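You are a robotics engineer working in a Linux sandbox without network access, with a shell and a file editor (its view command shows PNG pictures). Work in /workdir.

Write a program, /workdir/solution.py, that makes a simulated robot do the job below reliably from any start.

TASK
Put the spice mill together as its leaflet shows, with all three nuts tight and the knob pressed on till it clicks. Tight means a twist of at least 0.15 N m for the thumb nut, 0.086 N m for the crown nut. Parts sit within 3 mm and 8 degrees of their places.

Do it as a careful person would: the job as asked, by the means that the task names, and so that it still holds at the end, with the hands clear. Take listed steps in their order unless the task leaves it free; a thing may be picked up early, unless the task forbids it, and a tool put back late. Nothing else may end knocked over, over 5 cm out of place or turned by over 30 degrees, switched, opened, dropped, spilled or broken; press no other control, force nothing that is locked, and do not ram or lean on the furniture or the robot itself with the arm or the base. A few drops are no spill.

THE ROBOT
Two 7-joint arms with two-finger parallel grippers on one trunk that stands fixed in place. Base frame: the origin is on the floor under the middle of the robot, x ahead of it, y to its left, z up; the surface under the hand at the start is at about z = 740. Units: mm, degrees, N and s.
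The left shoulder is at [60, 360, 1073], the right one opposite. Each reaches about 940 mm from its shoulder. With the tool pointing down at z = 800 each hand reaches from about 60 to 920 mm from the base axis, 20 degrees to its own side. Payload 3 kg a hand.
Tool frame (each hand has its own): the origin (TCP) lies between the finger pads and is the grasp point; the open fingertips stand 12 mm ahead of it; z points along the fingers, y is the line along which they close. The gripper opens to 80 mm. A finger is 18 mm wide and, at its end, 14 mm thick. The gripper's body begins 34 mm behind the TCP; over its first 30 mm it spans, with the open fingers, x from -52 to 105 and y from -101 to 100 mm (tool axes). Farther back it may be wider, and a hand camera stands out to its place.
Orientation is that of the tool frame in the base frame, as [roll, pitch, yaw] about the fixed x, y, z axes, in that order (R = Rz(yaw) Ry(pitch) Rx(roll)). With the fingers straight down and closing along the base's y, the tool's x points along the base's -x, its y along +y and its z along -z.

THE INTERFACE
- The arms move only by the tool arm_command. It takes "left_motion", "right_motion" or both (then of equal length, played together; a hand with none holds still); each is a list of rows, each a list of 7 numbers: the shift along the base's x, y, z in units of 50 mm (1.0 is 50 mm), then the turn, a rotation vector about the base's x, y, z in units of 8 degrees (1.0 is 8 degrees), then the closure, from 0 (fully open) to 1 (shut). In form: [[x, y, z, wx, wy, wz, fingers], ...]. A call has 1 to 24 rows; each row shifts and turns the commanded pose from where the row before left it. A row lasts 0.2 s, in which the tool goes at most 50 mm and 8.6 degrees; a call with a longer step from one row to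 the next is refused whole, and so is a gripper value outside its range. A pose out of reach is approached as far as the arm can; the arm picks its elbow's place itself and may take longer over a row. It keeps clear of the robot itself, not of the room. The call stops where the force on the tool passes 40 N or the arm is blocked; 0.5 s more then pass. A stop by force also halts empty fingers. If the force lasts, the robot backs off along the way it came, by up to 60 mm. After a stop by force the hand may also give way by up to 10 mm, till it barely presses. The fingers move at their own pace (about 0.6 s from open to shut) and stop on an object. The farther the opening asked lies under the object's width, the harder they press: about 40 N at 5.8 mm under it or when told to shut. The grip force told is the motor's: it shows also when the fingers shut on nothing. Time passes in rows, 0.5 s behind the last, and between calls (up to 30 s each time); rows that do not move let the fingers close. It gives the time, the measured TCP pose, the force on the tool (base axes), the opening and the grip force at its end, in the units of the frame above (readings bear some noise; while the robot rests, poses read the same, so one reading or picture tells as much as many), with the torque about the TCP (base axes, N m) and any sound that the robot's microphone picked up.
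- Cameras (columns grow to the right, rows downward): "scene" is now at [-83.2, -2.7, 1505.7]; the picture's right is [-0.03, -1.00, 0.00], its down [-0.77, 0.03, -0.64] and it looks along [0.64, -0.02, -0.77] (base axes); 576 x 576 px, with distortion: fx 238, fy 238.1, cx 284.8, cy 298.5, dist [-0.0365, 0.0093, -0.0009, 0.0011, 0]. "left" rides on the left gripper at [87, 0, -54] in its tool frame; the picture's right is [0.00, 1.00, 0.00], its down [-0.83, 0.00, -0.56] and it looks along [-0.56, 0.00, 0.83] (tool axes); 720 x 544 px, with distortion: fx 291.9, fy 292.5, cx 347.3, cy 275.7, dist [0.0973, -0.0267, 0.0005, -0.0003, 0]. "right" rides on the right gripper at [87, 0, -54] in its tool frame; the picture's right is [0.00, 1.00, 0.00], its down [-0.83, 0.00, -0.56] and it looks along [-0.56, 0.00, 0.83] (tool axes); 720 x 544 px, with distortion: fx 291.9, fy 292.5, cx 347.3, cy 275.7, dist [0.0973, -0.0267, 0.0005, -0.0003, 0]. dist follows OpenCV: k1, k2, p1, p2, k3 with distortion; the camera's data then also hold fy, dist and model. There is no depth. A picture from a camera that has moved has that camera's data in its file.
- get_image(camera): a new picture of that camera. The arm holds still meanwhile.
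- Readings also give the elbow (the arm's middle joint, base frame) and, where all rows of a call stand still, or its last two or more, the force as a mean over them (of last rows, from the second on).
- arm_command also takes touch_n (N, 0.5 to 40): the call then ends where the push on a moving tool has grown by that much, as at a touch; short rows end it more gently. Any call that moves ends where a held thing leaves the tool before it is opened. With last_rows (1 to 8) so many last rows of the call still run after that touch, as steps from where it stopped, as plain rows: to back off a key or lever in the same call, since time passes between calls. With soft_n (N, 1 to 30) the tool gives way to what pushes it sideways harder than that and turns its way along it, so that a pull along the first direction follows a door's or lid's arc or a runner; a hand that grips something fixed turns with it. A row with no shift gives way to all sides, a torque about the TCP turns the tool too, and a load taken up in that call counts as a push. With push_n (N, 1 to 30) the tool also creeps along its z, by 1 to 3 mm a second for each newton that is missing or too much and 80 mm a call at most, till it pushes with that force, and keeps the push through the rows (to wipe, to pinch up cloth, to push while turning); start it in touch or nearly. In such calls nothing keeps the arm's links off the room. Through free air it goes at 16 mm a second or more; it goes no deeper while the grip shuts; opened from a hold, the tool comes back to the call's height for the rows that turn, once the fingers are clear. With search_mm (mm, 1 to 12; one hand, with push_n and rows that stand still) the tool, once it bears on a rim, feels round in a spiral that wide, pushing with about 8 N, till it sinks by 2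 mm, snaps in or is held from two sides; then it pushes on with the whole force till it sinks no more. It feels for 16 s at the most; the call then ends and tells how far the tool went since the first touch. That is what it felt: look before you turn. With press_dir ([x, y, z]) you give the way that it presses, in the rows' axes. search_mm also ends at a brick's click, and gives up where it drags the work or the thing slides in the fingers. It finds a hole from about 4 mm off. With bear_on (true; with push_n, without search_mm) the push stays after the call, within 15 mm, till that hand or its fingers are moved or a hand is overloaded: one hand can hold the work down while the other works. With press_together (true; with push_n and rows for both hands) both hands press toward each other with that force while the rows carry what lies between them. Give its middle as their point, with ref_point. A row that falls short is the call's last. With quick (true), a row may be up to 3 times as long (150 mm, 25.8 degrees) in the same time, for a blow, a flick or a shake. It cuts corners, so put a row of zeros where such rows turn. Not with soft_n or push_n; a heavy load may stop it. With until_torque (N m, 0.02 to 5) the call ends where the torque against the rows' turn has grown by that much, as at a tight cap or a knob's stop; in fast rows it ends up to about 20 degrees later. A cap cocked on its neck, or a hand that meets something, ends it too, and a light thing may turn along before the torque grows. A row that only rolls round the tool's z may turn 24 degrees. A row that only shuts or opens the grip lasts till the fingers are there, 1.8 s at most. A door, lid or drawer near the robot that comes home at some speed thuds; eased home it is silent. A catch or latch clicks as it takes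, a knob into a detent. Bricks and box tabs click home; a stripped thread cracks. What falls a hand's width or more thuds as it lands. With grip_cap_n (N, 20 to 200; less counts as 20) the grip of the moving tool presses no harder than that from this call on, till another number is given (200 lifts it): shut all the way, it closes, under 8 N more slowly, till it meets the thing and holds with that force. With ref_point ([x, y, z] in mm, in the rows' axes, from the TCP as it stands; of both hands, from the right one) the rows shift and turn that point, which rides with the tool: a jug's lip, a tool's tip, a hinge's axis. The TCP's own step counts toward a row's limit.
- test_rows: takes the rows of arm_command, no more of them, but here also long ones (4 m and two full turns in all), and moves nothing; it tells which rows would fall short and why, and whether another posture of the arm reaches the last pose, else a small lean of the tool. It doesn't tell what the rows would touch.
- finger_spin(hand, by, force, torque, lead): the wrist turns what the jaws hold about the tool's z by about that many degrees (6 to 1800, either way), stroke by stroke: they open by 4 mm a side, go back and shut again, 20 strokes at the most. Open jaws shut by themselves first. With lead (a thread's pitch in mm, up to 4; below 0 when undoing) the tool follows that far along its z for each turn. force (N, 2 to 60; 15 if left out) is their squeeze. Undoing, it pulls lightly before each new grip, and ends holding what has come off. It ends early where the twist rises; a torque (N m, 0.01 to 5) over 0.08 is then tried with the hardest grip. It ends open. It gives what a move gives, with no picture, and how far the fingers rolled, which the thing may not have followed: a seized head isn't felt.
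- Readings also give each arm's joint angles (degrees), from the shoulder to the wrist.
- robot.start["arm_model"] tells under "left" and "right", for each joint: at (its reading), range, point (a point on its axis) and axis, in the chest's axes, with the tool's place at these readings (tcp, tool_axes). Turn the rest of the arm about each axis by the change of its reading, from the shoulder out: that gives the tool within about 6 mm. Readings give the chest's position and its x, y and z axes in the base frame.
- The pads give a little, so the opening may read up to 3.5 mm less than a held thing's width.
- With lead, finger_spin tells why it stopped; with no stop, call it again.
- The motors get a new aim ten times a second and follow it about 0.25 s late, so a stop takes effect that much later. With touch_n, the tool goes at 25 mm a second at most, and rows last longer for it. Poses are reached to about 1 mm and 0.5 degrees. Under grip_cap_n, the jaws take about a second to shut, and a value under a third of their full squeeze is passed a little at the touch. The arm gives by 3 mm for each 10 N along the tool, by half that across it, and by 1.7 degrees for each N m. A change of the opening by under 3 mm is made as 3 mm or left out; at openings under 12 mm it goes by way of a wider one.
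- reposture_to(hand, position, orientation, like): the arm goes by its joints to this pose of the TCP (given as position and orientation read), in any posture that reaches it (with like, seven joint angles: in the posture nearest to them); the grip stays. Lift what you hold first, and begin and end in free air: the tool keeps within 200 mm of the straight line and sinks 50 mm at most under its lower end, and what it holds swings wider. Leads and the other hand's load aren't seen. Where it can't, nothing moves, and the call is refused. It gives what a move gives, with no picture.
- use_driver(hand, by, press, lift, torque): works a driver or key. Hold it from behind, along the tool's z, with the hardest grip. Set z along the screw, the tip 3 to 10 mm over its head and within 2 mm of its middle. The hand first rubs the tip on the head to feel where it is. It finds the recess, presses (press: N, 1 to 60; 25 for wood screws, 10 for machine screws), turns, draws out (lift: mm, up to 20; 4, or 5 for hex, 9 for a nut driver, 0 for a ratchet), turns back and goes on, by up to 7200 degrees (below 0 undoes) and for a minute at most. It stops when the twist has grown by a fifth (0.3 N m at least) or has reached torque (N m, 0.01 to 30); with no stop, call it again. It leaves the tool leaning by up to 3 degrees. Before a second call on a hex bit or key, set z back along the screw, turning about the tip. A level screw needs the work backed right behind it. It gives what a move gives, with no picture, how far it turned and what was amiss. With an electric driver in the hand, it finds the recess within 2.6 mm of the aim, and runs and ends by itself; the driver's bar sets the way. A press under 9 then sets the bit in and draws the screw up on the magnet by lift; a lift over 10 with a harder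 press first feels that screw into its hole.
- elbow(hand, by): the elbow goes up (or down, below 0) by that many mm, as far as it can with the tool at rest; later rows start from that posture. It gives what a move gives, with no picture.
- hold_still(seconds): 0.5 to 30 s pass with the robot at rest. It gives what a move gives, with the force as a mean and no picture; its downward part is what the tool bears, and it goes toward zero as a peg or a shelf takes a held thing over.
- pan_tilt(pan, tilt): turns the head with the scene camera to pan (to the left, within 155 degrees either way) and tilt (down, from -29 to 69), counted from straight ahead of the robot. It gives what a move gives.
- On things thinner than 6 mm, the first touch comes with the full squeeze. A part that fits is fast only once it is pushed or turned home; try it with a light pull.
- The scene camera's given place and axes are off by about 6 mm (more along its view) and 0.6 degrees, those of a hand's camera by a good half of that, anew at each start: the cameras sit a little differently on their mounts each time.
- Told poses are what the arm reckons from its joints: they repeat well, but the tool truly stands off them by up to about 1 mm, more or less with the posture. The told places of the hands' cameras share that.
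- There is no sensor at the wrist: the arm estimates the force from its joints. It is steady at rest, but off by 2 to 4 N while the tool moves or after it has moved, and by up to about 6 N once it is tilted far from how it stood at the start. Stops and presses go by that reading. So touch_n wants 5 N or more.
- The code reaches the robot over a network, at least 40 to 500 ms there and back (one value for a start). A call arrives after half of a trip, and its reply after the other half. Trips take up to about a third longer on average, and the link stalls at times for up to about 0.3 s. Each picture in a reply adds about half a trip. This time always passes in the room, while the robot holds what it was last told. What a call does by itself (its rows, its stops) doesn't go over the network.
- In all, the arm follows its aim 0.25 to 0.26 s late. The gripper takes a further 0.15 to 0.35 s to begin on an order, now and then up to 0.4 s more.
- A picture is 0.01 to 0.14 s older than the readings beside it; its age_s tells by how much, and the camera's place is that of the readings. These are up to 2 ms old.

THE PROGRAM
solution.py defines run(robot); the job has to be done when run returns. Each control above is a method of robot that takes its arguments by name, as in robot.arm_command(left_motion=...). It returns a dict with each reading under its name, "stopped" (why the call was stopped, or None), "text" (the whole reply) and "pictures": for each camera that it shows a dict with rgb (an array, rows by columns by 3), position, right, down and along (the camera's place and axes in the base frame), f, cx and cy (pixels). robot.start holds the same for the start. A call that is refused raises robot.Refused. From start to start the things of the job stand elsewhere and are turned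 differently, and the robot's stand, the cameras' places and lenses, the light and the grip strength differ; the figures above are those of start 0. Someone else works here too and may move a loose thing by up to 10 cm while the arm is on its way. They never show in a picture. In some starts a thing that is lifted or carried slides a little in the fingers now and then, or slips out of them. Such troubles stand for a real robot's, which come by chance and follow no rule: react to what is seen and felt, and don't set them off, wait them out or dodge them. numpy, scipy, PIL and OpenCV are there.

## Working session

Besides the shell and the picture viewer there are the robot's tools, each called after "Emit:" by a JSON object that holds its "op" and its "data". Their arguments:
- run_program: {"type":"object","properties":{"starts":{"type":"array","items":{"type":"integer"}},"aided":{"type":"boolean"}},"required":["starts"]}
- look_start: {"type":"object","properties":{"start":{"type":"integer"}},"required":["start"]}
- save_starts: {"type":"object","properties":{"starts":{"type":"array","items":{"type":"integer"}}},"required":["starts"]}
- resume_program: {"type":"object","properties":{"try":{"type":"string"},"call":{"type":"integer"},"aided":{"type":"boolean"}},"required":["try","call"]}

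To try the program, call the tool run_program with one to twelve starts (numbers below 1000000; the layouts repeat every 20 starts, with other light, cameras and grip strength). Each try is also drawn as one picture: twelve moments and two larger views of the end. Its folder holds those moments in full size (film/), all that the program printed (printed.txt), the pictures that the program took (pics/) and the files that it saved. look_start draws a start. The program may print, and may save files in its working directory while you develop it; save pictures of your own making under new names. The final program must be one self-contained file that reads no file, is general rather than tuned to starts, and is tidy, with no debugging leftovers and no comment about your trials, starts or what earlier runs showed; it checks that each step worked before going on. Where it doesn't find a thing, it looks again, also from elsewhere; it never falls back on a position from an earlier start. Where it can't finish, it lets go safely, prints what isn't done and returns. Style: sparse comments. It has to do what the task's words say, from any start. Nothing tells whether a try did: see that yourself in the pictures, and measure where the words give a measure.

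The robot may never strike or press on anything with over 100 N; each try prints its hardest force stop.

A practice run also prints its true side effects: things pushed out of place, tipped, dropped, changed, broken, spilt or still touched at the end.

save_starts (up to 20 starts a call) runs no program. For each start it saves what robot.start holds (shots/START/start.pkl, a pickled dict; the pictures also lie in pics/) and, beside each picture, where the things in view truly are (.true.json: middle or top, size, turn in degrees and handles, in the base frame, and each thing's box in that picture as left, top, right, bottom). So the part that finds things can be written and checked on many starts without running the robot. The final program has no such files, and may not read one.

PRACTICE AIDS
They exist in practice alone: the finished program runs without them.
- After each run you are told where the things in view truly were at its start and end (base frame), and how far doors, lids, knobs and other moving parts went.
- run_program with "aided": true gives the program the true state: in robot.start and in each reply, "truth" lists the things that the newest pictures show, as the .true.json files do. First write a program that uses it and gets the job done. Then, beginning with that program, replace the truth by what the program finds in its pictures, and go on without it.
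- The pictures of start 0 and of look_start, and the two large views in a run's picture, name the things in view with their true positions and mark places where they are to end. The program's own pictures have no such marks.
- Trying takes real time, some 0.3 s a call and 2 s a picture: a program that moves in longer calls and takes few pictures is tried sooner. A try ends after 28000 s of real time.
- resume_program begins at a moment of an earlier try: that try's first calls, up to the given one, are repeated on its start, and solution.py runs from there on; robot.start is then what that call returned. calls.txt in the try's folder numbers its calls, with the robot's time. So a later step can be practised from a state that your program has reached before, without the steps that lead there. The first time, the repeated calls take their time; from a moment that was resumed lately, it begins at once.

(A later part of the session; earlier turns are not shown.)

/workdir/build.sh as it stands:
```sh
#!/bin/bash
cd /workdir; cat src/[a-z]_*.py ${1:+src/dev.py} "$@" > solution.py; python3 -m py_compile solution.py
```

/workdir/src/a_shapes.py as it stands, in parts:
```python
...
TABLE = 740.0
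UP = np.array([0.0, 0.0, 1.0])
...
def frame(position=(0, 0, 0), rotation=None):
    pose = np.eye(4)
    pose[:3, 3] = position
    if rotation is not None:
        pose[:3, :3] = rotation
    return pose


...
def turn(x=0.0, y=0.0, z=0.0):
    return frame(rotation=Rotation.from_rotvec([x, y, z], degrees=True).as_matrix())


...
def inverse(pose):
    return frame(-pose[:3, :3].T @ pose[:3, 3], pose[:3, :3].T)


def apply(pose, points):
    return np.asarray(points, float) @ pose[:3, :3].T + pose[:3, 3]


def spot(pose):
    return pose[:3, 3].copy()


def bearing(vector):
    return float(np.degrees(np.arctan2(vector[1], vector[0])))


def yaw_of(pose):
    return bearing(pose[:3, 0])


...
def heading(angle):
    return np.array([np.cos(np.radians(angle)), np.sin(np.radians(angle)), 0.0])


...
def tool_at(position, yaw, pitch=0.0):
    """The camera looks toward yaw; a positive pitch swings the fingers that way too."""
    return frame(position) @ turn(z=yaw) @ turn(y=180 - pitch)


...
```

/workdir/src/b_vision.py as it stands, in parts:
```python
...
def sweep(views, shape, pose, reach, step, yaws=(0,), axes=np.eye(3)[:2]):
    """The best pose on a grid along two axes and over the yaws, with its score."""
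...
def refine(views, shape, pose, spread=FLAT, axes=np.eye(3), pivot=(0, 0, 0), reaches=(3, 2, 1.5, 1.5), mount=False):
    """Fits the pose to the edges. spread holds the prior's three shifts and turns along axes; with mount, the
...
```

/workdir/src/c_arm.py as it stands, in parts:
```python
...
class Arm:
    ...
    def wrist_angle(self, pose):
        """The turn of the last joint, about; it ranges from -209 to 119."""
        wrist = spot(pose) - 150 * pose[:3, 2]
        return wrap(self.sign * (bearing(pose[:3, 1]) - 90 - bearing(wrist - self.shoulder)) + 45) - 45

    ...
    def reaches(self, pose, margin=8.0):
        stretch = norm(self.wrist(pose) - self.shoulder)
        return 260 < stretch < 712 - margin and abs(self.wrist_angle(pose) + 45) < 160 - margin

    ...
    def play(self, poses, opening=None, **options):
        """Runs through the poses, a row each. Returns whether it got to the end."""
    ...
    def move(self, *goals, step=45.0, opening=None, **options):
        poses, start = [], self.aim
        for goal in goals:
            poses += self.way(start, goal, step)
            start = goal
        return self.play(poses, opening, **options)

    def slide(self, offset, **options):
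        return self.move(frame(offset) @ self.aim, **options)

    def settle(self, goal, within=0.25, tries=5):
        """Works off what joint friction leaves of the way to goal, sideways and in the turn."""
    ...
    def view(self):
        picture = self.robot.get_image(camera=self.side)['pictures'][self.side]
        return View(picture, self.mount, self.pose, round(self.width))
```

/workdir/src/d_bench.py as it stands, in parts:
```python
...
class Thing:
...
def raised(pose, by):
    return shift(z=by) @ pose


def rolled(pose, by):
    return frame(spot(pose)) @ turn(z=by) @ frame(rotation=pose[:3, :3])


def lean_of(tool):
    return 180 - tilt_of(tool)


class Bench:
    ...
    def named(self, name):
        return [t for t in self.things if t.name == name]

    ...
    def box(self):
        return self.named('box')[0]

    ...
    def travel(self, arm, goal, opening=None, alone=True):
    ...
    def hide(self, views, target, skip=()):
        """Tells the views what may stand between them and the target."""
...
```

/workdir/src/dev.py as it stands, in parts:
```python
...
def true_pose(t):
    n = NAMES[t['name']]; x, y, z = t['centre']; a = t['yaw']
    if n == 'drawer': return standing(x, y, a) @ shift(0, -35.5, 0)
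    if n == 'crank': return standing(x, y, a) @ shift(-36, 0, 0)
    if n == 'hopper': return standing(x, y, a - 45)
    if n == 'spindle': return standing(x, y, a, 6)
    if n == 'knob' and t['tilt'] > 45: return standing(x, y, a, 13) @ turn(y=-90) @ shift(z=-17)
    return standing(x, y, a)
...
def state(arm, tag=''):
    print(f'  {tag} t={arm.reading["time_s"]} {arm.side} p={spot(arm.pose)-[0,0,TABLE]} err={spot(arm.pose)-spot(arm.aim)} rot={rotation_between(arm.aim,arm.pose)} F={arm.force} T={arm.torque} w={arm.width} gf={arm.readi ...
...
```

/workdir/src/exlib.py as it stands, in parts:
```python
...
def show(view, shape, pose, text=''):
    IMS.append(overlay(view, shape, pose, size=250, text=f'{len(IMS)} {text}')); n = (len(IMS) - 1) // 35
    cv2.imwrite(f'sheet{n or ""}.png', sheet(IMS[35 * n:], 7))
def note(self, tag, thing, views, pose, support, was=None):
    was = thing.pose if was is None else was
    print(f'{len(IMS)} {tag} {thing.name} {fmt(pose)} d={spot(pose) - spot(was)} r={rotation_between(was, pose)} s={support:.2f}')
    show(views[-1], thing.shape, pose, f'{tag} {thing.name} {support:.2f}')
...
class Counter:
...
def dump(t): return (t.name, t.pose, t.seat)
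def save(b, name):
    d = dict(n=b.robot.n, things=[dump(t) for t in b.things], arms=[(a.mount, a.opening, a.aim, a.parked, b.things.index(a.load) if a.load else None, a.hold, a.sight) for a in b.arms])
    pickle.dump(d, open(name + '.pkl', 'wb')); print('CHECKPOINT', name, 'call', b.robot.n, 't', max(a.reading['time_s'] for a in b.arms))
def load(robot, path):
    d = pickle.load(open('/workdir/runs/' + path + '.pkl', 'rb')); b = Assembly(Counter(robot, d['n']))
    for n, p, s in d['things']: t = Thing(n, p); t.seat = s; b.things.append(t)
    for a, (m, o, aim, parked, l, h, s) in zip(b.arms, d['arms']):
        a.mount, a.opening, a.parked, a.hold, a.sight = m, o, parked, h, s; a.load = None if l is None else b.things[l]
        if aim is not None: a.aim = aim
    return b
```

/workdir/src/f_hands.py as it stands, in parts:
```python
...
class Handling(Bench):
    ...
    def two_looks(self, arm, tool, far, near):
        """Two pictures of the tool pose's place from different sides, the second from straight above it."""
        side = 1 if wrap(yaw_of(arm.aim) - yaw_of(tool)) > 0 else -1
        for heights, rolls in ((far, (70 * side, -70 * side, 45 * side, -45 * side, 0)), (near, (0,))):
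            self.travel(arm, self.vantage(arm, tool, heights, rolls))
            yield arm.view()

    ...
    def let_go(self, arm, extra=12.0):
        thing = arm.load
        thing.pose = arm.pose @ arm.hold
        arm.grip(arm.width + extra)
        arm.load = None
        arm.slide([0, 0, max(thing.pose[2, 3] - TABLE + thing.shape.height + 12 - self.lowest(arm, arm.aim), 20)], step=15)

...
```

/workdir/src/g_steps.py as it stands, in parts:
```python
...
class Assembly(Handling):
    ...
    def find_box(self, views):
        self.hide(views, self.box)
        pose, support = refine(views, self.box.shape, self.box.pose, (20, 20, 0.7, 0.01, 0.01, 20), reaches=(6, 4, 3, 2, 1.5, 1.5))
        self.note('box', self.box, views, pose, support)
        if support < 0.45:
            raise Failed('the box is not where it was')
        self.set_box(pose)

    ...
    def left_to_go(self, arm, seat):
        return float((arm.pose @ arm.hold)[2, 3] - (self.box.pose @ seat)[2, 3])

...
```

Emit:
{"op": "resume_program", "data": {"try": "021_start1", "call": 527}}

```text
start 1: the program ran to its end; ended at 1093 s after 134 calls; force stops 0; side effects: none; picture: runs/022_start1/film.png
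truly, at the start (base frame, mm): spice mill box middle [659.0, 31.0, 788.0], turned -90.0 degrees; mill drawer middle [722.0, -292.0, 760.0], turned 179.0 degrees; mill spindle middle [516.0, 177.0, 798.0], turned -80.0 degrees; cone burr middle [418.0, 260.0, 750.0], turned -86.0 degrees; ring burr middle [688.0, 185.0, 748.0], turned -155.0 degrees; brass spacer middle [472.0, -27.0, 750.0], turned -97.0 degrees; mill hopper middle [698.0, 337.0, 761.0], turned -98.0 degrees; nylon washer middle [744.0, -98.0, 742.0], turned 147.0 degrees; copper collar middle [427.0, -102.0, 744.0], turned -162.0 degrees; mill crank middle [559.0, -123.0, 750.0], turned -176.0 degrees; thumb nut middle [538.0, -68.0, 747.0], turned 145.0 degrees; thumb nut middle [686.0, -113.0, 747.0], turned 161.0 degrees; crown nut middle [643.0, -163.0, 749.0], turned 8.0 degrees; crank knob middle [623.0, -283.0, 753.0], turned 119.0 degrees; spindle block middle [516.0, 177.0, 751.0], turned -80.0 degrees; spice mill leaflet middle [909.0, 40.0, 873.0], turned -90.0 degrees
truly, at the end (base frame, mm): spice mill box middle [658.0, 30.0, 788.0], turned -90.0 degrees; mill drawer middle [624.0, 31.0, 770.0], turned -90.0 degrees; cone burr middle [658.0, 29.0, 817.0], turned -133.0 degrees; ring burr middle [658.0, 29.0, 818.0], turned -91.0 degrees; brass spacer middle [658.0, 29.0, 837.0], turned -178.0 degrees; mill hopper middle [658.0, 30.0, 839.0], turned -90.0 degrees; copper collar middle [658.0, 30.0, 869.0], turned 162.0 degrees; mill crank middle [641.0, -2.0, 883.0], turned -117.0 degrees; thumb nut middle [600.0, -28.0, 829.0], turned 149.0 degrees; thumb nut middle [686.0, -113.0, 747.0], turned 161.0 degrees; crown nut middle [658.0, 29.0, 891.0], turned -117.0 degrees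; crank knob middle [656.0, -144.0, 753.0], turned -131.0 degrees; spice mill leaflet middle [909.0, 40.0, 873.0], turned -90.0 degrees; spindle block middle [516.0, 177.0, 751.0], turned -80.0 degrees; orange dot key middle [620.0, -415.0, 749.0], turned -90.0 degrees; yellow dot key middle [620.0, -504.0, 749.0], turned -90.0 degrees
, -0.7, 0.6] [651.5, -46.5, 876.1] []
    36.2 0.43 20.7 [-3.5, -1.5, 0.9] [651.1, -46.3, 876.1] []
    33.3 0.38 20.7 [-3.4, -1.6, 0.9] [651.1, -46.4, 876.1] []
    30.3 0.28 20.7 [-3.6, -1.5, 0.8] [651.0, -46.3, 876.1] []
    27.2 0.29 20.7 [-3.7, -1.5, 0.9] [651.0, -46.3, 876.1] []
    24.4 0.39 20.7 [-3.7, -1.5, 0.8] [651.0, -46.3, 876.1] []
    21.2 0.45 20.7 [-4.0, -1.5, 1.0] [650.8, -46.2, 876.3] []
    18.2 0.48 20.7 [-4.1, -1.7, 0.9] [650.7, -46.2, 876.3] []
    15.3 0.39 20.7 [-4.2, -1.4, 1.0] [650.7, -46.2, 876.3] []
CHECKPOINT spun call 599 t 984.4
2 found knob [612.37 -269.27 12.57 yaw -53.09 tilt 90.00] d=[-2.39 -1.14 -0.43] r=[0.   0.   7.95] s=0.73
3 held knob [612.97 -270.49 13.93 yaw -53.13 tilt 91.43] d=[ 0.78 -1.09  1.36] r=[1.15 0.86 0.01] s=0.52
4 carried knob [476.21 0.92 43.83 yaw 149.86 tilt 3.50] d=[ 1.42 -1.   -0.56] r=[-1.7  -2.93 -0.04] s=0.58
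5 found knob [475.19 1.77 0.85 yaw 149.87 tilt 3.39] d=[-1.06  0.84  0.85] r=[ 0.  0. -0.] s=0.67
6 held knob [474.28 2.77 1.13 yaw 149.90 tilt 1.51] d=[-0.87  1.05  0.28] r=[1.31 1.53 0.04] s=0.70
7 box box [657.56 30.31 -0.12 yaw -90.40 tilt 0.00] d=[0.2  0.75 0.53] r=[-0.  0.  0.] s=0.78
8 carried knob [655.76 -42.34 182.97 yaw 164.45 tilt 0.90] d=[-0.53  0.41  0.21] r=[ 0.51  0.64 -0.  ] s=0.74
CHECKPOINT knob call 648 t 1061.9
  touch 12.4 t=1063.2 left p=[655.6 -42.4 182.6] err=[0. 0. 0.] rot=[0. 0. 0.] F=[-0.3 -1.6 -1. ] T=[ 0.13 -0.05  0.17] w=24.5 gf=30.0 stop=stopped in row 1 (left hand): the force on the tool changed by as much as was asked; the commanded pose now lies on the row's line, as far along as the tool got ['stops so far: 1, the hardest at 40 N']
  search 11.7 t=1080.7 left p=[654.9 -44.8 181.9] err=[0. 0. 0.] rot=[0. 0. 0.] F=[1.5 2.4 5.8] T=[0.21 0.08 0.12] w=24.5 gf=30.2 stop=None ['the left tool went since the first touch: [-0.6, -2.3, -0.5]', 'stops so far: 1, the hardest at 40 N']
CHECKPOINT knob2 call 651 t 1080.7
  push 11.4 t=1083.3 left p=[655.4 -45.5 181.6] err=[0. 0. 0.] rot=[0. 0. 0.] F=[ 0.3  2.  11.6] T=[ 0.22 -0.06  0.15] w=24.5 gf=29.9 stop=None ['stops so far: 1, the hardest at 40 N']
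  push -27.9 t=1086.2 left p=[654.  -46.6 142.3] err=[0. 0. 0.] rot=[0. 0. 0.] F=[-0.4 -1.9  0.1] T=[ 0.14 -0.1   0.17] w=24.7 gf=30.4 stop=None ['stops so far: 1, the hardest at 40 N']
  push -72.0 t=1089.1 left p=[659.5 -49.8  98.2] err=[0. 0. 0.] rot=[0. 0. 0.] F=[10.  -7.6 16.4] T=[ 0.27 -0.04  0.17] w=24.8 gf=29.9 stop=None ['stops so far: 1, the hardest at 40 N']
```

```bash
cd /workdir && head -48 runs/022_start1/printed.txt | cut -c1-220
```

```text
0 yaw -44.8 z 142.5 [-0.5 -0.3 -1.8] 0.03 0.04 20.9 RF [-1.6, -3.2, 1.1] [-1.8, -3.1, 1.1] [656.8, -48.5, 877.2]  [] []
1 yaw -45.3 z 142.3 [-0.1 -1.2 -1.2] 0.1 0.01 20.9 RF [-1.7, -3.1, 1.1] [-1.3, -3.2, 1.4] [656.8, -48.4, 877.2]  [] []
2 yaw -44.8 z 142.1 [-0.2 -0.8 -1. ] 0.04 0.05 20.9 RF [-0.2, -3.2, 1.4] [-0.4, -3.0, 1.3] [656.7, -48.5, 877.1]  [] []
3 yaw -44.8 z 141.9 [ 0.1 -1.4 -0.8] 0.01 0.12 20.9 RF [-1.4, -3.2, 0.5] [-1.4, -3.3, 0.5] [656.8, -48.4, 877.1]  [] []
4 yaw -45.3 z 141.7 [-0.1  1.2 -1. ] 0.04 0.14 20.9 RF [-1.3, -3.5, 1.6] [-2.6, -4.3, 1.8] [656.8, -48.4, 877.2]  [] []
5 yaw -44.9 z 141.5 [-0.9 -1.7 -0.8] 0.12 0.18 20.9 RF [-3.1, -4.5, -0.1] [-3.1, -4.5, -0.1] [656.8, -48.5, 877.1]  [] []
6 yaw -45.1 z 141.3 [-0.1 -0.2 -1.4] 0.05 0.13 20.9 RF [-2.1, -4.5, 0.3] [-1.9, -4.6, 0.4] [656.8, -48.4, 877.2]  [] []
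7 yaw -45.1 z 141.3 [-0.5 -0.8 -1.6] 0.04 0.05 20.9 RF [-1.9, -4.6, 0.3] [-1.2, -2.8, 1.3] [656.8, -48.7, 877.1]  [] []
8 yaw -45.0 z 141.3 [-2.   0.7 -0.6] 0.01 0.13 20.9 RF [-1.7, -2.4, 2.1] [-1.9, -2.3, 1.0] [656.7, -48.5, 877.1]  [] []
9 yaw -44.9 z 141.3 [-1. -1. -1.] 0.14 0.15 20.9 RF [-1.5, -1.8, 0.8] [-1.4, -1.9, 0.9] [656.8, -48.4, 877.1]  [] []
10 yaw -45.0 z 141.3 [-0.7 -0.7 -0.8] 0.15 0.05 20.9 RF [-1.2, -1.7, 0.4] [-2.3, -2.7, -1.1] [656.8, -48.4, 877.2]  [] []
11 yaw -44.9 z 141.3 [ 2.3 -1.5 -1.6] 0.15 0.38 20.9 RF [-1.4, -2.1, -0.8] [-4.3, -1.8, -0.6] [656.0, -48.0, 877.1]  [] []
12 yaw -44.9 z 141.3 [ 0.6 -1.3  0.6] 0.23 0.28 20.9 RF [-1.7, -1.2, 0.4] [-3.5, -1.3, -0.6] [656.1, -48.2, 877.2]  [] []
13 yaw -44.8 z 141.3 [ 0.  -2.2 -1.3] 0.13 0.24 20.9 RF [-2.5, -0.9, 0.5] [-2.8, -0.5, 0.3] [656.1, -48.1, 877.1]  [] []
14 yaw -45.1 z 141.3 [-0.3 -1.7 -0.3] 0.18 0.31 20.9 RF [-2.1, -0.5, 0.9] [-1.9, -3.2, 0.1] [656.3, -48.3, 877.2]  [] []
15 yaw 33.0 z 141.3 [-0.1 -1.8 -0.1] 0.07 0.01 22.3 RF [-1.4, -2.8, 1.5] [-1.3, -4.2, 0.8] [655.8, -47.7, 877.0] stopped in row 2 (left hand): the torque grew by the amount  [] []
16 yaw -45.0 z 141.3 [ 0.7 -2.7 -0.7] 0.16 0.1 20.9 RF [-1.9, -4.5, 1.3] [-1.6, -3.1, 1.1] [655.8, -48.0, 877.1]  [] []
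17 yaw -44.8 z 141.3 [ 0.2 -1.5 -0.5] 0.11 0.04 20.9 RF [-1.5, -3.1, 1.2] [-2.9, -1.9, 0.2] [655.8, -47.8, 877.1]  [] []
18 yaw 36.8 z 141.3 [-1.7 -2.3 -1.9] 0.04 0.06 21.8 RF [-2.6, -2.1, 1.1] [-0.2, -1.6, 1.2] [654.3, -47.4, 876.5] stopped in row 2 (left hand): the torque grew by the amount  [] []
19 yaw 38.6 z 141.3 [ 0.8 -1.5 -1. ] -0.01 0.18 21.1 RF [-0.5, -1.9, 1.6] [-3.0, -2.0, 1.4] [652.9, -47.0, 876.5] stopped in row 2 (left hand): the torque grew by the amount  [] []
20 yaw 32.4 z 141.3 [-1.5 -2.1  0. ] 0.04 0.11 21.8 RF [-0.7, -2.8, 2.3] [0.2, -2.6, 0.8] [652.1, -46.3, 876.5] stopped in row 3 (left hand): the torque grew by the amount  [] []
  regrip t=957.0 left p=[657.8  30.4 154.5] err=[-0.5  -0.2  -1.15] rot=[0.14 0.14 0.1 ] F=[-1.9 -1.5 -1.4] T=[ 0.09 -0.09  0.07] w=21.2 gf=17.7 stop=None ['stops so far: 1, the hardest at 40 N']
    42.1 0.01 21.1 [-0.3, -2.5, 0.3] [652.1, -46.7, 876.4] []
    39.5 0.24 21.1 [-1.7, -1.8, 0.4] [651.4, -46.5, 876.2] []
    36.8 0.3 21.1 [-3.5, -1.6, 1.5] [651.2, -46.4, 876.2] []
    33.4 0.23 21.4 [-3.4, -1.5, 1.7] [651.2, -46.4, 876.3] []
    30.5 0.25 21.6 [-3.0, -1.4, 1.5] [651.3, -46.5, 876.3] []
    27.5 0.29 21.9 [-3.1, -1.3, 1.4] [651.3, -46.5, 876.3] []
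    24.3 0.23 22.3 [-2.8, -1.1, 1.3] [651.5, -46.5, 876.3] []
    21.6 0.24 22.3 [-2.5, -1.2, 1.2] [651.6, -46.6, 876.2] []
    18.3 0.34 22.4 [-2.2, -1.4, 1.2] [651.7, -46.7, 876.2] []
    15.4 0.25 22.4 [-1.8, -1.6, 1.1] [651.7, -46.7, 876.2] []
  regrip t=969.7 left p=[658.2  30.8 154.6] err=[-0.1   0.2  -1.05] rot=[ 0.    0.14 -0.09] F=[-1.6 -1.3 -0.1] T=[ 0.06 -0.14  0.12] w=21.1 gf=29.6 stop=None ['stops so far: 1, the hardest at 40 N']
    41.9 0.08 20.7 [-0.6, -1.6, 1.7] [651.7, -46.6, 876.3] []
    39.0 0.24 20.7 [-2.0, -0.7, 0.6] [651.5, -46.5, 876.1] []
    36.2 0.43 20.7 [-3.5, -1.5, 0.9] [651.1, -46.3, 876.1] []
    33.3 0.38 20.7 [-3.4, -1.6, 0.9] [651.1, -46.4, 876.1] []
    30.3 0.28 20.7 [-3.6, -1.5, 0.8] [651.0, -46.3, 876.1] []
    27.2 0.29 20.7 [-3.7, -1.5, 0.9] [651.0, -46.3, 876.1] []
    24.4 0.39 20.7 [-3.7, -1.5, 0.8] [651.0, -46.3, 876.1] []
    21.2 0.45 20.7 [-4.0, -1.5, 1.0] [650.8, -46.2, 876.3] []
    18.2 0.48 20.7 [-4.1, -1.7, 0.9] [650.7, -46.2, 876.3] []
    15.3 0.39 20.7 [-4.2, -1.4, 1.0] [650.7, -46.2, 876.3] []
CHECKPOINT spun call 599 t 984.4
2 found knob [612.37 -269.27 12.57 yaw -53.09 tilt 90.00] d=[-2.39 -1.14 -0.43] r=[0.   0.   7.95] s=0.73
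3 held knob [612.97 -270.49 13.93 yaw -53.13 tilt 91.43] d=[ 0.78 -1.09  1.36] r=[1.15 0.86 0.01] s=0.52
4 carried knob [476.21 0.92 43.83 yaw 149.86 tilt 3.50] d=[ 1.42 -1.   -0.56] r=[-1.7  -2.93 -0.04] s=0.58
5 found knob [475.19 1.77 0.85 yaw 149.87 tilt 3.39] d=[-1.06  0.84  0.85] r=[ 0.  0. -0.] s=0.67
```

View /workdir/runs/022_start1/sheet.png

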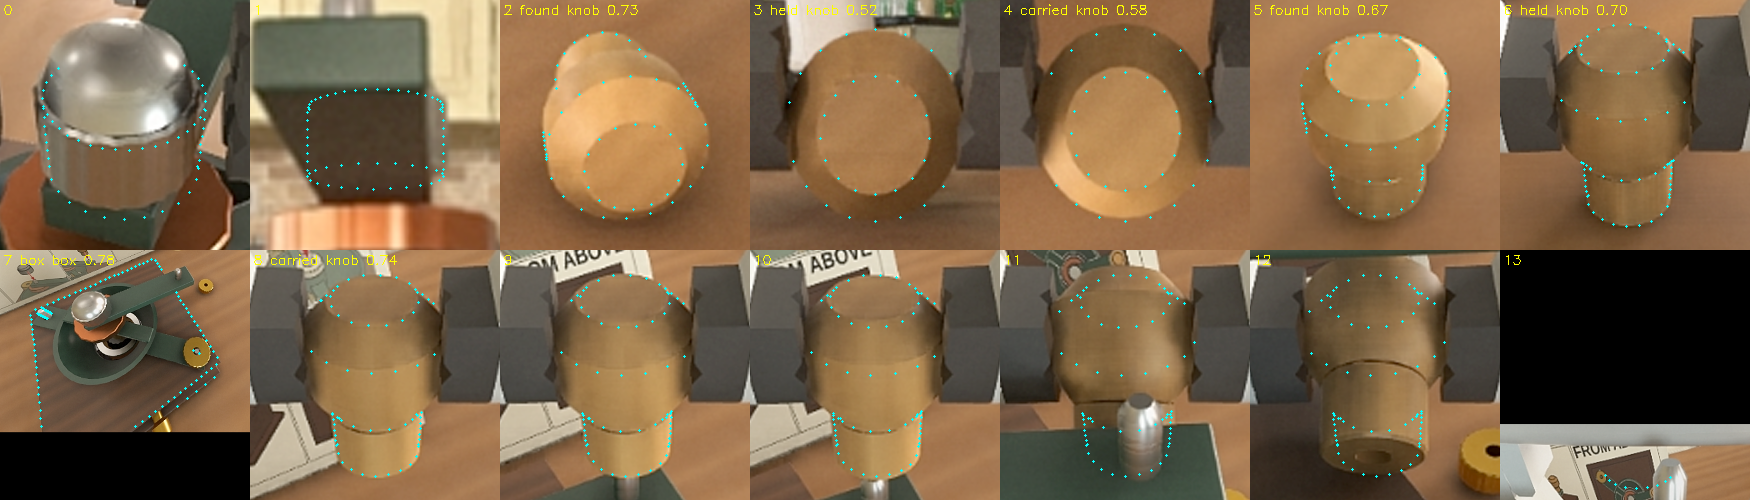

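```bash
cd /workdir; cat > src/ex13.py <<'EOF'
def run(robot):
    b = load(robot, '022_start1/knob'); t0 = time.time()
    arm = b.arms[0]; knob = arm.load; crank = b.named('crank')[0]
    arm.slide([0, 0, 25])
    tool = b.box.pose @ tool_at([72, 0, 141.5 + 29], 0)
    print(arm.wrist_angle(tool), arm.wrist_angle(rolled(tool, 180)))
    views = list(b.two_looks(arm, tool, (50,), (30,)))
    b.find_box(views); b.hide(views, crank)
    pose, sc = sweep(views, crank.shape, crank.pose, 1, 1, np.arange(-20, 20, 1.0))
    pose, s = refine(views, crank.shape, pose, (1, 1, 1, .01, .01, 5))
    for v in views: b.note('crank', crank, [v], pose, s)
    crank.seat = inverse(b.box.pose) @ pose; crank.pose = pose
    pin = apply(pose, (72, 0, 8)); print('pin', pin)
    up = turn(z=yaw_of(arm.pose @ arm.hold)); seatw = frame(pin) @ up
    seat = inverse(b.box.pose) @ seatw
    start = raised(seatw, 16) @ inverse(arm.hold); print(lean_of(start))
    arm.move(start, step=15); arm.settle(start)
    v = arm.view(); b.hide([v], crank); show(v, crank.shape, crank.pose); show(v, knob.shape, arm.pose @ arm.hold)
    save(b, 'over')
    arm.slide([0, 0, -17], touch_n=6); state(arm, 'touch %.1f' % b.left_to_go(arm, seat)); show(arm.view(), knob.shape, arm.pose @ arm.hold)
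    if b.left_to_go(arm, seat) > 10:
        arm.play([arm.aim] * 3, push_n=6, search_mm=3); state(arm, 'search %.1f' % b.left_to_go(arm, seat))
    if b.left_to_go(arm, seat) > 10: return
    for f in (10, 16, 22, 28):
        arm.play([arm.aim] * 6, push_n=f); state(arm, 'push %.1f' % b.left_to_go(arm, seat)); show(arm.view(), knob.shape, arm.pose @ arm.hold)
    save(b, 'pressed')
    arm.slide([0, 0, 3], touch_n=6); state(arm, 'pull %.1f' % b.left_to_go(arm, seat))
    b.let_go(arm); show(arm.view(), knob.shape, seatw)
EOF
./build.sh src/exlib.py src/ex13.py
```

```text
(no output)
```

Emit:
{"op": "resume_program", "data": {"try": "022_start1", "call": 648}}

```text
start 1: the program ran to its end; ended at 1090 s after 27 calls; force stops 0; side effects: none; picture: runs/023_start1/film.png
truly, at the start (base frame, mm): spice mill box middle [659.0, 31.0, 788.0], turned -90.0 degrees; mill drawer middle [722.0, -292.0, 760.0], turned 179.0 degrees; mill spindle middle [516.0, 177.0, 798.0], turned -80.0 degrees; cone burr middle [418.0, 260.0, 750.0], turned -86.0 degrees; ring burr middle [688.0, 185.0, 748.0], turned -155.0 degrees; brass spacer middle [472.0, -27.0, 750.0], turned -97.0 degrees; mill hopper middle [698.0, 337.0, 761.0], turned -98.0 degrees; nylon washer middle [744.0, -98.0, 742.0], turned 147.0 degrees; copper collar middle [427.0, -102.0, 744.0], turned -162.0 degrees; mill crank middle [559.0, -123.0, 750.0], turned -176.0 degrees; thumb nut middle [538.0, -68.0, 747.0], turned 145.0 degrees; thumb nut middle [686.0, -113.0, 747.0], turned 161.0 degrees; crown nut middle [643.0, -163.0, 749.0], turned 8.0 degrees; crank knob middle [623.0, -283.0, 753.0], turned 119.0 degrees; spindle block middle [516.0, 177.0, 751.0],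 turned -80.0 degrees; spice mill leaflet middle [909.0, 40.0, 873.0], turned -90.0 degrees
truly, at the end (base frame, mm): spice mill box middle [658.0, 30.0, 788.0], turned -90.0 degrees; mill drawer middle [624.0, 31.0, 770.0], turned -90.0 degrees; ring burr middle [658.0, 29.0, 818.0], turned -91.0 degrees; mill hopper middle [658.0, 30.0, 839.0], turned -90.0 degrees; copper collar middle [658.0, 30.0, 869.0], turned 162.0 degrees; mill crank middle [659.0, -7.0, 883.0], turned -88.0 degrees; thumb nut middle [600.0, -28.0, 829.0], turned 149.0 degrees; thumb nut middle [686.0, -113.0, 747.0], turned 161.0 degrees; crown nut middle [658.0, 29.0, 891.0], turned -87.0 degrees; crank knob middle [661.0, -41.0, 898.0], turned 110.0 degrees; spice mill leaflet middle [909.0, 40.0, 873.0], turned -90.0 degrees; spindle block middle [516.0, 177.0, 751.0], turned -80.0 degrees; orange dot key middle [620.0, -415.0, 749.0], turned -90.0 degrees; yellow dot key middle [620.0, -504.0, 749.0], turned -90.0 degrees; sharp key middle [645.0, -462.0, 754.0], turned -90.0 degrees; pink dot key middle [619.0, -568.0, 749.0], turned -90.0 degrees
-56.4682088025931 123.53278438923695
0 box box [657.62 30.23 -0.32 yaw -90.43 tilt 0.00] d=[ 0.06 -0.08 -0.2 ] r=[ 0.   -0.   -0.03] s=0.80
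1 crank crank [658.12 30.03 132.88 yaw -94.69 tilt 0.00] d=[ 0.49 -0.2  -0.3 ] r=[ 0.   -0.   -4.26] s=0.82
2 crank crank [658.12 30.03 132.88 yaw -94.69 tilt 0.00] d=[ 0.49 -0.2  -0.3 ] r=[ 0.   -0.   -4.26] s=0.82
pin [652.23 -41.73 880.88]
0.0863767512159086
CHECKPOINT over call 660 t 1074.7
  touch 2.6 t=1076.7 left p=[653.1 -40.8 172.3] err=[0. 0. 0.] rot=[0. 0. 0.] F=[0.2 0.  0.7] T=[ 0.   -0.16  0.17] w=24.5 gf=30.1 stop=stopped in row 1 (left hand): the force on the tool changed by as much as was asked; the commanded pose now lies on the row's line, as far along as the tool got ['stops so far: 1, the hardest at 40 N']
  push 2.0 t=1078.8 left p=[653.1 -41.  171.7] err=[0. 0. 0.] rot=[0. 0. 0.] F=[-0.9  0.   8.9] T=[ 0.11 -0.3   0.12] w=24.5 gf=30.1 stop=None ['stops so far: 1, the hardest at 40 N']
  push 1.4 t=1080.9 left p=[653.7 -41.4 171.1] err=[0. 0. 0.] rot=[0. 0. 0.] F=[-1.5  1.7 15.8] T=[ 0.1  -0.27  0.15] w=24.5 gf=30.5 stop=None ['stops so far: 1, the hardest at 40 N']
  push 0.1 t=1083.0 left p=[654.2 -40.6 169.8] err=[0. 0. 0.] rot=[0. 0. 0.] F=[-0.1  2.6 22.8] T=[ 0.14 -0.04  0.11] w=24.5 gf=30.2 stop=None ['heard: snap', 'stops so far: 1, the hardest at 40 N']
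  push -0.1 t=1085.1 left p=[654.9 -40.8 169.6] err=[0. 0. 0.] rot=[0. 0. 0.] F=[-0.1  3.2 27.7] T=[ 0.14 -0.05  0.11] w=24.5 gf=29.3 stop=None ['stops so far: 1, the hardest at 40 N']
CHECKPOINT pressed call 670 t 1085.1
  pull 0.4 t=1086.3 left p=[654.9 -40.1 170.1] err=[0. 0. 0.] rot=[0. 0. 0.] F=[-0.8 -1.6  1.7] T=[ 0.17 -0.17  0.14] w=24.5 gf=30.5 stop=stopped in row 1 (left hand): the force on the tool changed by as much as was asked; the commanded pose now lies on the row's line, as far along as the tool got ['stops so far: 1, the hardest at 40 N']
```

```bash
cd /workdir; cat > src/ex14.py <<'EOF'
def run(robot):
    b = Assembly(Counter(robot)); out = dict(truth=robot.start['truth'], survey=[], calib=[], scene=robot.start['pictures']['scene'])
    box = [true_pose(t) for t in robot.start['truth'] if t['name'] == 'spice mill box'][0]
    b.things.append(Thing('box', box))
    def shot(arm, key):
        r = robot.get_image(camera=arm.side); out[key].append((arm.side, r['pictures'][arm.side], arm.pose)); out['truth'] = out['truth'] + r['truth']
    for arm in b.arms:
        s = arm.sign
        for x, y, pitch in ((520, 330, -24), (720, 330, -12), (720, 90, -12), (520, 90, -24)):
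            b.travel(arm, tool_at([x, s * y, TABLE + 260], 0, pitch)); shot(arm, 'survey')
        az = bearing(spot(box) - arm.shoulder)
        for back, side, z, yaw, pitch in ((110, 90, 170, 0, 0), (60, -90, 200, 0, -25), (20, 0, 180, 60, 0), (20, 0, 180, -60, 0)):
            p = spot(box) - back * heading(az) + side * heading(az + 90) + z * UP
            g = tool_at(p, az + yaw, pitch); print(arm.side, arm.reaches(g, 0))
            b.travel(arm, g); shot(arm, 'calib')
    pickle.dump(out, open('survey.pkl', 'wb')); print(b.arms[1].reading['time_s'])
EOF
./build.sh src/exlib.py src/ex14.py
```

```text
(no output)
```

Emit:
{"op": "run_program", "data": {"starts": [22,23,25], "aided": true}}

```text
start 22: the program crashed; ended at 47 s after 28 calls; force stops 0; side effects: none; picture: runs/024_start22/film.png
truly, at the start (base frame, mm): spice mill box middle [770.0, 104.0, 788.0], turned -97.0 degrees; mill drawer middle [460.0, -149.0, 760.0], turned 164.0 degrees; mill spindle middle [715.0, 251.0, 798.0], turned -100.0 degrees; cone burr middle [546.0, 205.0, 750.0], turned -93.0 degrees; ring burr middle [589.0, 407.0, 748.0], turned 66.0 degrees; brass spacer middle [533.0, 145.0, 750.0], turned -163.0 degrees; mill hopper middle [803.0, 402.0, 761.0], turned 18.0 degrees; nylon washer middle [710.0, -272.0, 742.0], turned -56.0 degrees; copper collar middle [626.0, 312.0, 744.0], turned -88.0 degrees; mill crank middle [615.0, 107.0, 750.0], turned 29.0 degrees; thumb nut middle [831.0, -58.0, 747.0], turned 19.0 degrees; thumb nut middle [933.0, -273.0, 747.0], turned 104.0 degrees; crown nut middle [746.0, -107.0, 749.0], turned -177.0 degrees; crank knob middle [539.0, -4.0, 753.0], turned 141.0 degrees; spindle block middle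 [715.0, 251.0, 751.0], turned -100.0 degrees
truly, at the end (base frame, mm): spice mill box middle [770.0, 104.0, 788.0], turned -97.0 degrees; mill drawer middle [460.0, -149.0, 760.0], turned 164.0 degrees; mill spindle middle [715.0, 251.0, 798.0], turned -100.0 degrees; cone burr middle [546.0, 205.0, 750.0], turned -93.0 degrees; ring burr middle [589.0, 407.0, 748.0], turned 66.0 degrees; brass spacer middle [533.0, 145.0, 750.0], turned -163.0 degrees; mill hopper middle [803.0, 402.0, 761.0], turned 18.0 degrees; nylon washer middle [710.0, -272.0, 742.0], turned -56.0 degrees; copper collar middle [626.0, 312.0, 744.0], turned -88.0 degrees; mill crank middle [615.0, 107.0, 750.0], turned 29.0 degrees; thumb nut middle [831.0, -58.0, 747.0], turned 19.0 degrees; thumb nut middle [933.0, -273.0, 747.0], turned 104.0 degrees; crown nut middle [746.0, -107.0, 749.0], turned -177.0 degrees; crank knob middle [539.0, -4.0, 753.0], turned 141.0 degrees; spindle block middle [715.0, 251.0, 751.0], turned -100.0 degrees; spice mill leaflet middle [1013.0, 46.0, 873.0], turned -90.0 degrees
left True
left False
left True
left True
right True
right False
Traceback (most recent call last):
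  File "solution.py", line 1056, in run
    b.travel(arm, g); shot(arm, 'calib')
    ~~~~~~~~^^^^^^^^
  File "solution.py", line 668, in travel
    if not arm.move(*self.route(arm, goal)):
                     ~~~~~~~~~~^^^^^^^^^^^
  File "solution.py", line 660, in route
    raise Failed('there is no free way for the %s hand' % arm.side)
<run_path>.Failed: there is no free way for the right hand

start 23: the program ran to its end; ended at 55 s after 34 calls; force stops 0; side effects: none; picture: runs/024_start23/film.png
truly, at the start (base frame, mm): spice mill box middle [694.0, 59.0, 788.0], turned 13.0 degrees; mill drawer middle [578.0, -114.0, 760.0], turned -85.0 degrees; mill spindle middle [566.0, 232.0, 798.0], turned -119.0 degrees; cone burr middle [432.0, 324.0, 750.0], turned 4.0 degrees; ring burr middle [510.0, -25.0, 748.0], turned 25.0 degrees; brass spacer middle [763.0, -89.0, 750.0], turned 10.0 degrees; mill hopper middle [681.0, 306.0, 761.0], turned -134.0 degrees; nylon washer middle [371.0, 174.0, 742.0], turned -121.0 degrees; copper collar middle [339.0, -168.0, 744.0], turned -61.0 degrees; mill crank middle [584.0, -208.0, 750.0], turned -15.0 degrees; thumb nut middle [732.0, -224.0, 747.0], turned 164.0 degrees; thumb nut middle [596.0, -347.0, 747.0], turned -59.0 degrees; crown nut middle [378.0, -57.0, 749.0], turned -178.0 degrees; crank knob middle [739.0, -139.0, 753.0], turned 96.0 degrees; spindle block middle [566.0, 232.0, 751.0], turned -119.0 degrees; spice mill leaflet middle [909.0, 40.0, 873.0], turned -90.0 degrees
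truly, at the end (base frame, mm): spice mill box middle [694.0, 59.0, 788.0], turned 13.0 degrees; mill drawer middle [578.0, -114.0, 760.0], turned -85.0 degrees; mill spindle middle [566.0, 232.0, 798.0], turned -119.0 degrees; cone burr middle [432.0, 324.0, 750.0], turned 4.0 degrees; ring burr middle [510.0, -25.0, 748.0], turned 25.0 degrees; brass spacer middle [763.0, -89.0, 750.0], turned 10.0 degrees; mill hopper middle [681.0, 306.0, 761.0], turned -134.0 degrees; nylon washer middle [371.0, 174.0, 742.0], turned -121.0 degrees; copper collar middle [339.0, -168.0, 744.0], turned -61.0 degrees; mill crank middle [584.0, -208.0, 750.0], turned -15.0 degrees; thumb nut middle [732.0, -224.0, 747.0], turned 164.0 degrees; thumb nut middle [596.0, -347.0, 747.0], turned -59.0 degrees; crown nut middle [378.0, -57.0, 749.0], turned -178.0 degrees; crank knob middle [739.0, -139.0, 753.0], turned 96.0 degrees; spice mill leaflet middle [909.0, 40.0, 873.0], turned -90.0 degrees; spindle block middle [566.0, 232.0, 751.0], turned -119.0 degrees
left True
left True
left True
left True
right True
right False
right True
right True
54.8

start 25: the program ran to its end; ended at 57 s after 34 calls; force stops 0; side effects: none; picture: runs/024_start25/film.png
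truly, at the start (base frame, mm): spice mill box middle [722.0, -3.0, 788.0], turned 100.0 degrees; mill drawer middle [516.0, -117.0, 760.0], turned -83.0 degrees; mill spindle middle [695.0, 173.0, 798.0], turned -76.0 degrees; cone burr middle [551.0, 62.0, 750.0], turned 91.0 degrees; ring burr middle [437.0, 117.0, 748.0], turned -4.0 degrees; brass spacer middle [596.0, 17.0, 750.0], turned 132.0 degrees; mill hopper middle [731.0, 265.0, 761.0], turned -134.0 degrees; nylon washer middle [505.0, -2.0, 742.0], turned 174.0 degrees; copper collar middle [584.0, 132.0, 744.0], turned 105.0 degrees; mill crank middle [635.0, -265.0, 750.0], turned -153.0 degrees; thumb nut middle [823.0, -214.0, 747.0], turned 93.0 degrees; thumb nut middle [718.0, -311.0, 747.0], turned 101.0 degrees; crown nut middle [688.0, -189.0, 749.0], turned -103.0 degrees; crank knob middle [755.0, -139.0, 753.0], turned 27.0 degrees; spindle block middle [695.0, 173.0, 751.0], turned -76.0 degrees; orange dot key middle [670.0, -465.0, 749.0], turned -90.0 degrees
truly, at the end (base frame, mm): spice mill box middle [722.0, -3.0, 788.0], turned 100.0 degrees; mill drawer middle [516.0, -117.0, 760.0], turned -83.0 degrees; mill spindle middle [695.0, 173.0, 798.0], turned -76.0 degrees; cone burr middle [551.0, 62.0, 750.0], turned 91.0 degrees; ring burr middle [437.0, 117.0, 748.0], turned -4.0 degrees; brass spacer middle [596.0, 17.0, 750.0], turned 132.0 degrees; mill hopper middle [731.0, 265.0, 761.0], turned -134.0 degrees; nylon washer middle [505.0, -2.0, 742.0], turned 174.0 degrees; copper collar middle [584.0, 132.0, 744.0], turned 105.0 degrees; mill crank middle [635.0, -265.0, 750.0], turned -153.0 degrees; thumb nut middle [823.0, -214.0, 747.0], turned 93.0 degrees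; thumb nut middle [718.0, -311.0, 747.0], turned 101.0 degrees; crown nut middle [688.0, -189.0, 749.0], turned -103.0 degrees; crank knob middle [755.0, -139.0, 753.0], turned 27.0 degrees; spindle block middle [695.0, 173.0, 751.0], turned -76.0 degrees; spice mill leaflet middle [958.0, 14.0, 873.0], turned -90.0 degrees
left True
left False
left True
left True
right True
right True
right True
right True
56.5
```

```bash
cd /workdir; ls -la runs | tail -5; ls -la --time-style=full-iso runs/*start2[235]/
```

```text
drwxr-xr-x  4 agent agent 4096 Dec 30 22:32 022_start1
drwxr-xr-x  4 agent agent 4096 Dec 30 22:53 023_start1
drwxr-xr-x  4 agent agent 4096 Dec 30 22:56 024_start22
drwxr-xr-x  4 agent agent 4096 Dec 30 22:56 024_start23
drwxr-xr-x  4 agent agent 4096 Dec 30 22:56 024_start25
runs/024_start22/:
total 1244
drwxr-xr-x  4 agent agent    4096 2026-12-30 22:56:27.815247876 +0000 .
drwxr-xr-x 27 agent agent    4096 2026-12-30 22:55:31.175245487 +0000 ..
-rw-r--r--  1 agent agent     576 1970-01-01 00:00:00.000000000 +0000 calls.txt
drwxr-xr-x  2 agent agent    4096 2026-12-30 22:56:27.767247874 +0000 film
-rw-r--r--  1 agent agent 1195843 1970-01-01 00:00:00.000000000 +0000 film.png
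drwxr-xr-x  2 agent agent    4096 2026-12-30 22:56:20.835760499 +0000 pics
-rw-r--r--  1 agent agent     716 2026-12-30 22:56:20.935247586 +0000 printed.txt
-rw-r--r--  1 agent agent   51452 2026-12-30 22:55:31.182860974 +0000 solution.py

runs/024_start23/:
total 20552
drwxr-xr-x  4 agent agent     4096 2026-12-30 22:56:37.935248303 +0000 .
drwxr-xr-x 27 agent agent     4096 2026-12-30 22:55:31.175245487 +0000 ..
-rw-r--r--  1 agent agent      700 1970-01-01 00:00:00.000000000 +0000 calls.txt
drwxr-xr-x  2 agent agent     4096 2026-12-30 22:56:37.903248302 +0000 film
-rw-r--r--  1 agent agent  1116388 1970-01-01 00:00:00.000000000 +0000 film.png
drwxr-xr-x  2 agent agent     4096 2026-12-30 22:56:31.170090930 +0000 pics
-rw-r--r--  1 agent agent       90 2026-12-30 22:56:31.251248021 +0000 printed.txt
-rw-r--r--  1 agent agent    51452 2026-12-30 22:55:30.830118282 +0000 solution.py
-rw-r--r--  1 agent agent 19846775 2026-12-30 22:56:31.251248021 +0000 survey.pkl

runs/024_start25/:
total 20612
drwxr-xr-x  4 agent agent     4096 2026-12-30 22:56:38.935248345 +0000 .
drwxr-xr-x 27 agent agent     4096 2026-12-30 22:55:31.175245487 +0000 ..
-rw-r--r--  1 agent agent      702 1970-01-01 00:00:00.000000000 +0000 calls.txt
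drwxr-xr-x  2 agent agent     4096 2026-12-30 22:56:38.871248342 +0000 film
-rw-r--r--  1 agent agent  1178578 1970-01-01 00:00:00.000000000 +0000 film.png
drwxr-xr-x  2 agent agent     4096 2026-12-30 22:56:32.104643809 +0000 pics
-rw-r--r--  1 agent agent       90 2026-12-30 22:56:32.155248059 +0000 printed.txt
-rw-r--r--  1 agent agent    51452 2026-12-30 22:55:30.723245468 +0000 solution.py
-rw-r--r--  1 agent agent 19846625 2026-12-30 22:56:32.155248059 +0000 survey.pkl
```

```bash
cd /workdir; python3 - <<'EOF'
s=open('src/ex14.py').read()
s=s.replace("g = tool_at(p, az + yaw, pitch); print(arm.side, arm.reaches(g, 0))","g = next(g for g in (tool_at(p - k * heading(az), az + yaw, pitch) for k in range(0, 200, 20)) if arm.reaches(g))")
open('src/ex14.py','w').write(s)
EOF
./build.sh src/exlib.py src/ex14.py
```

```text
(no output)
```

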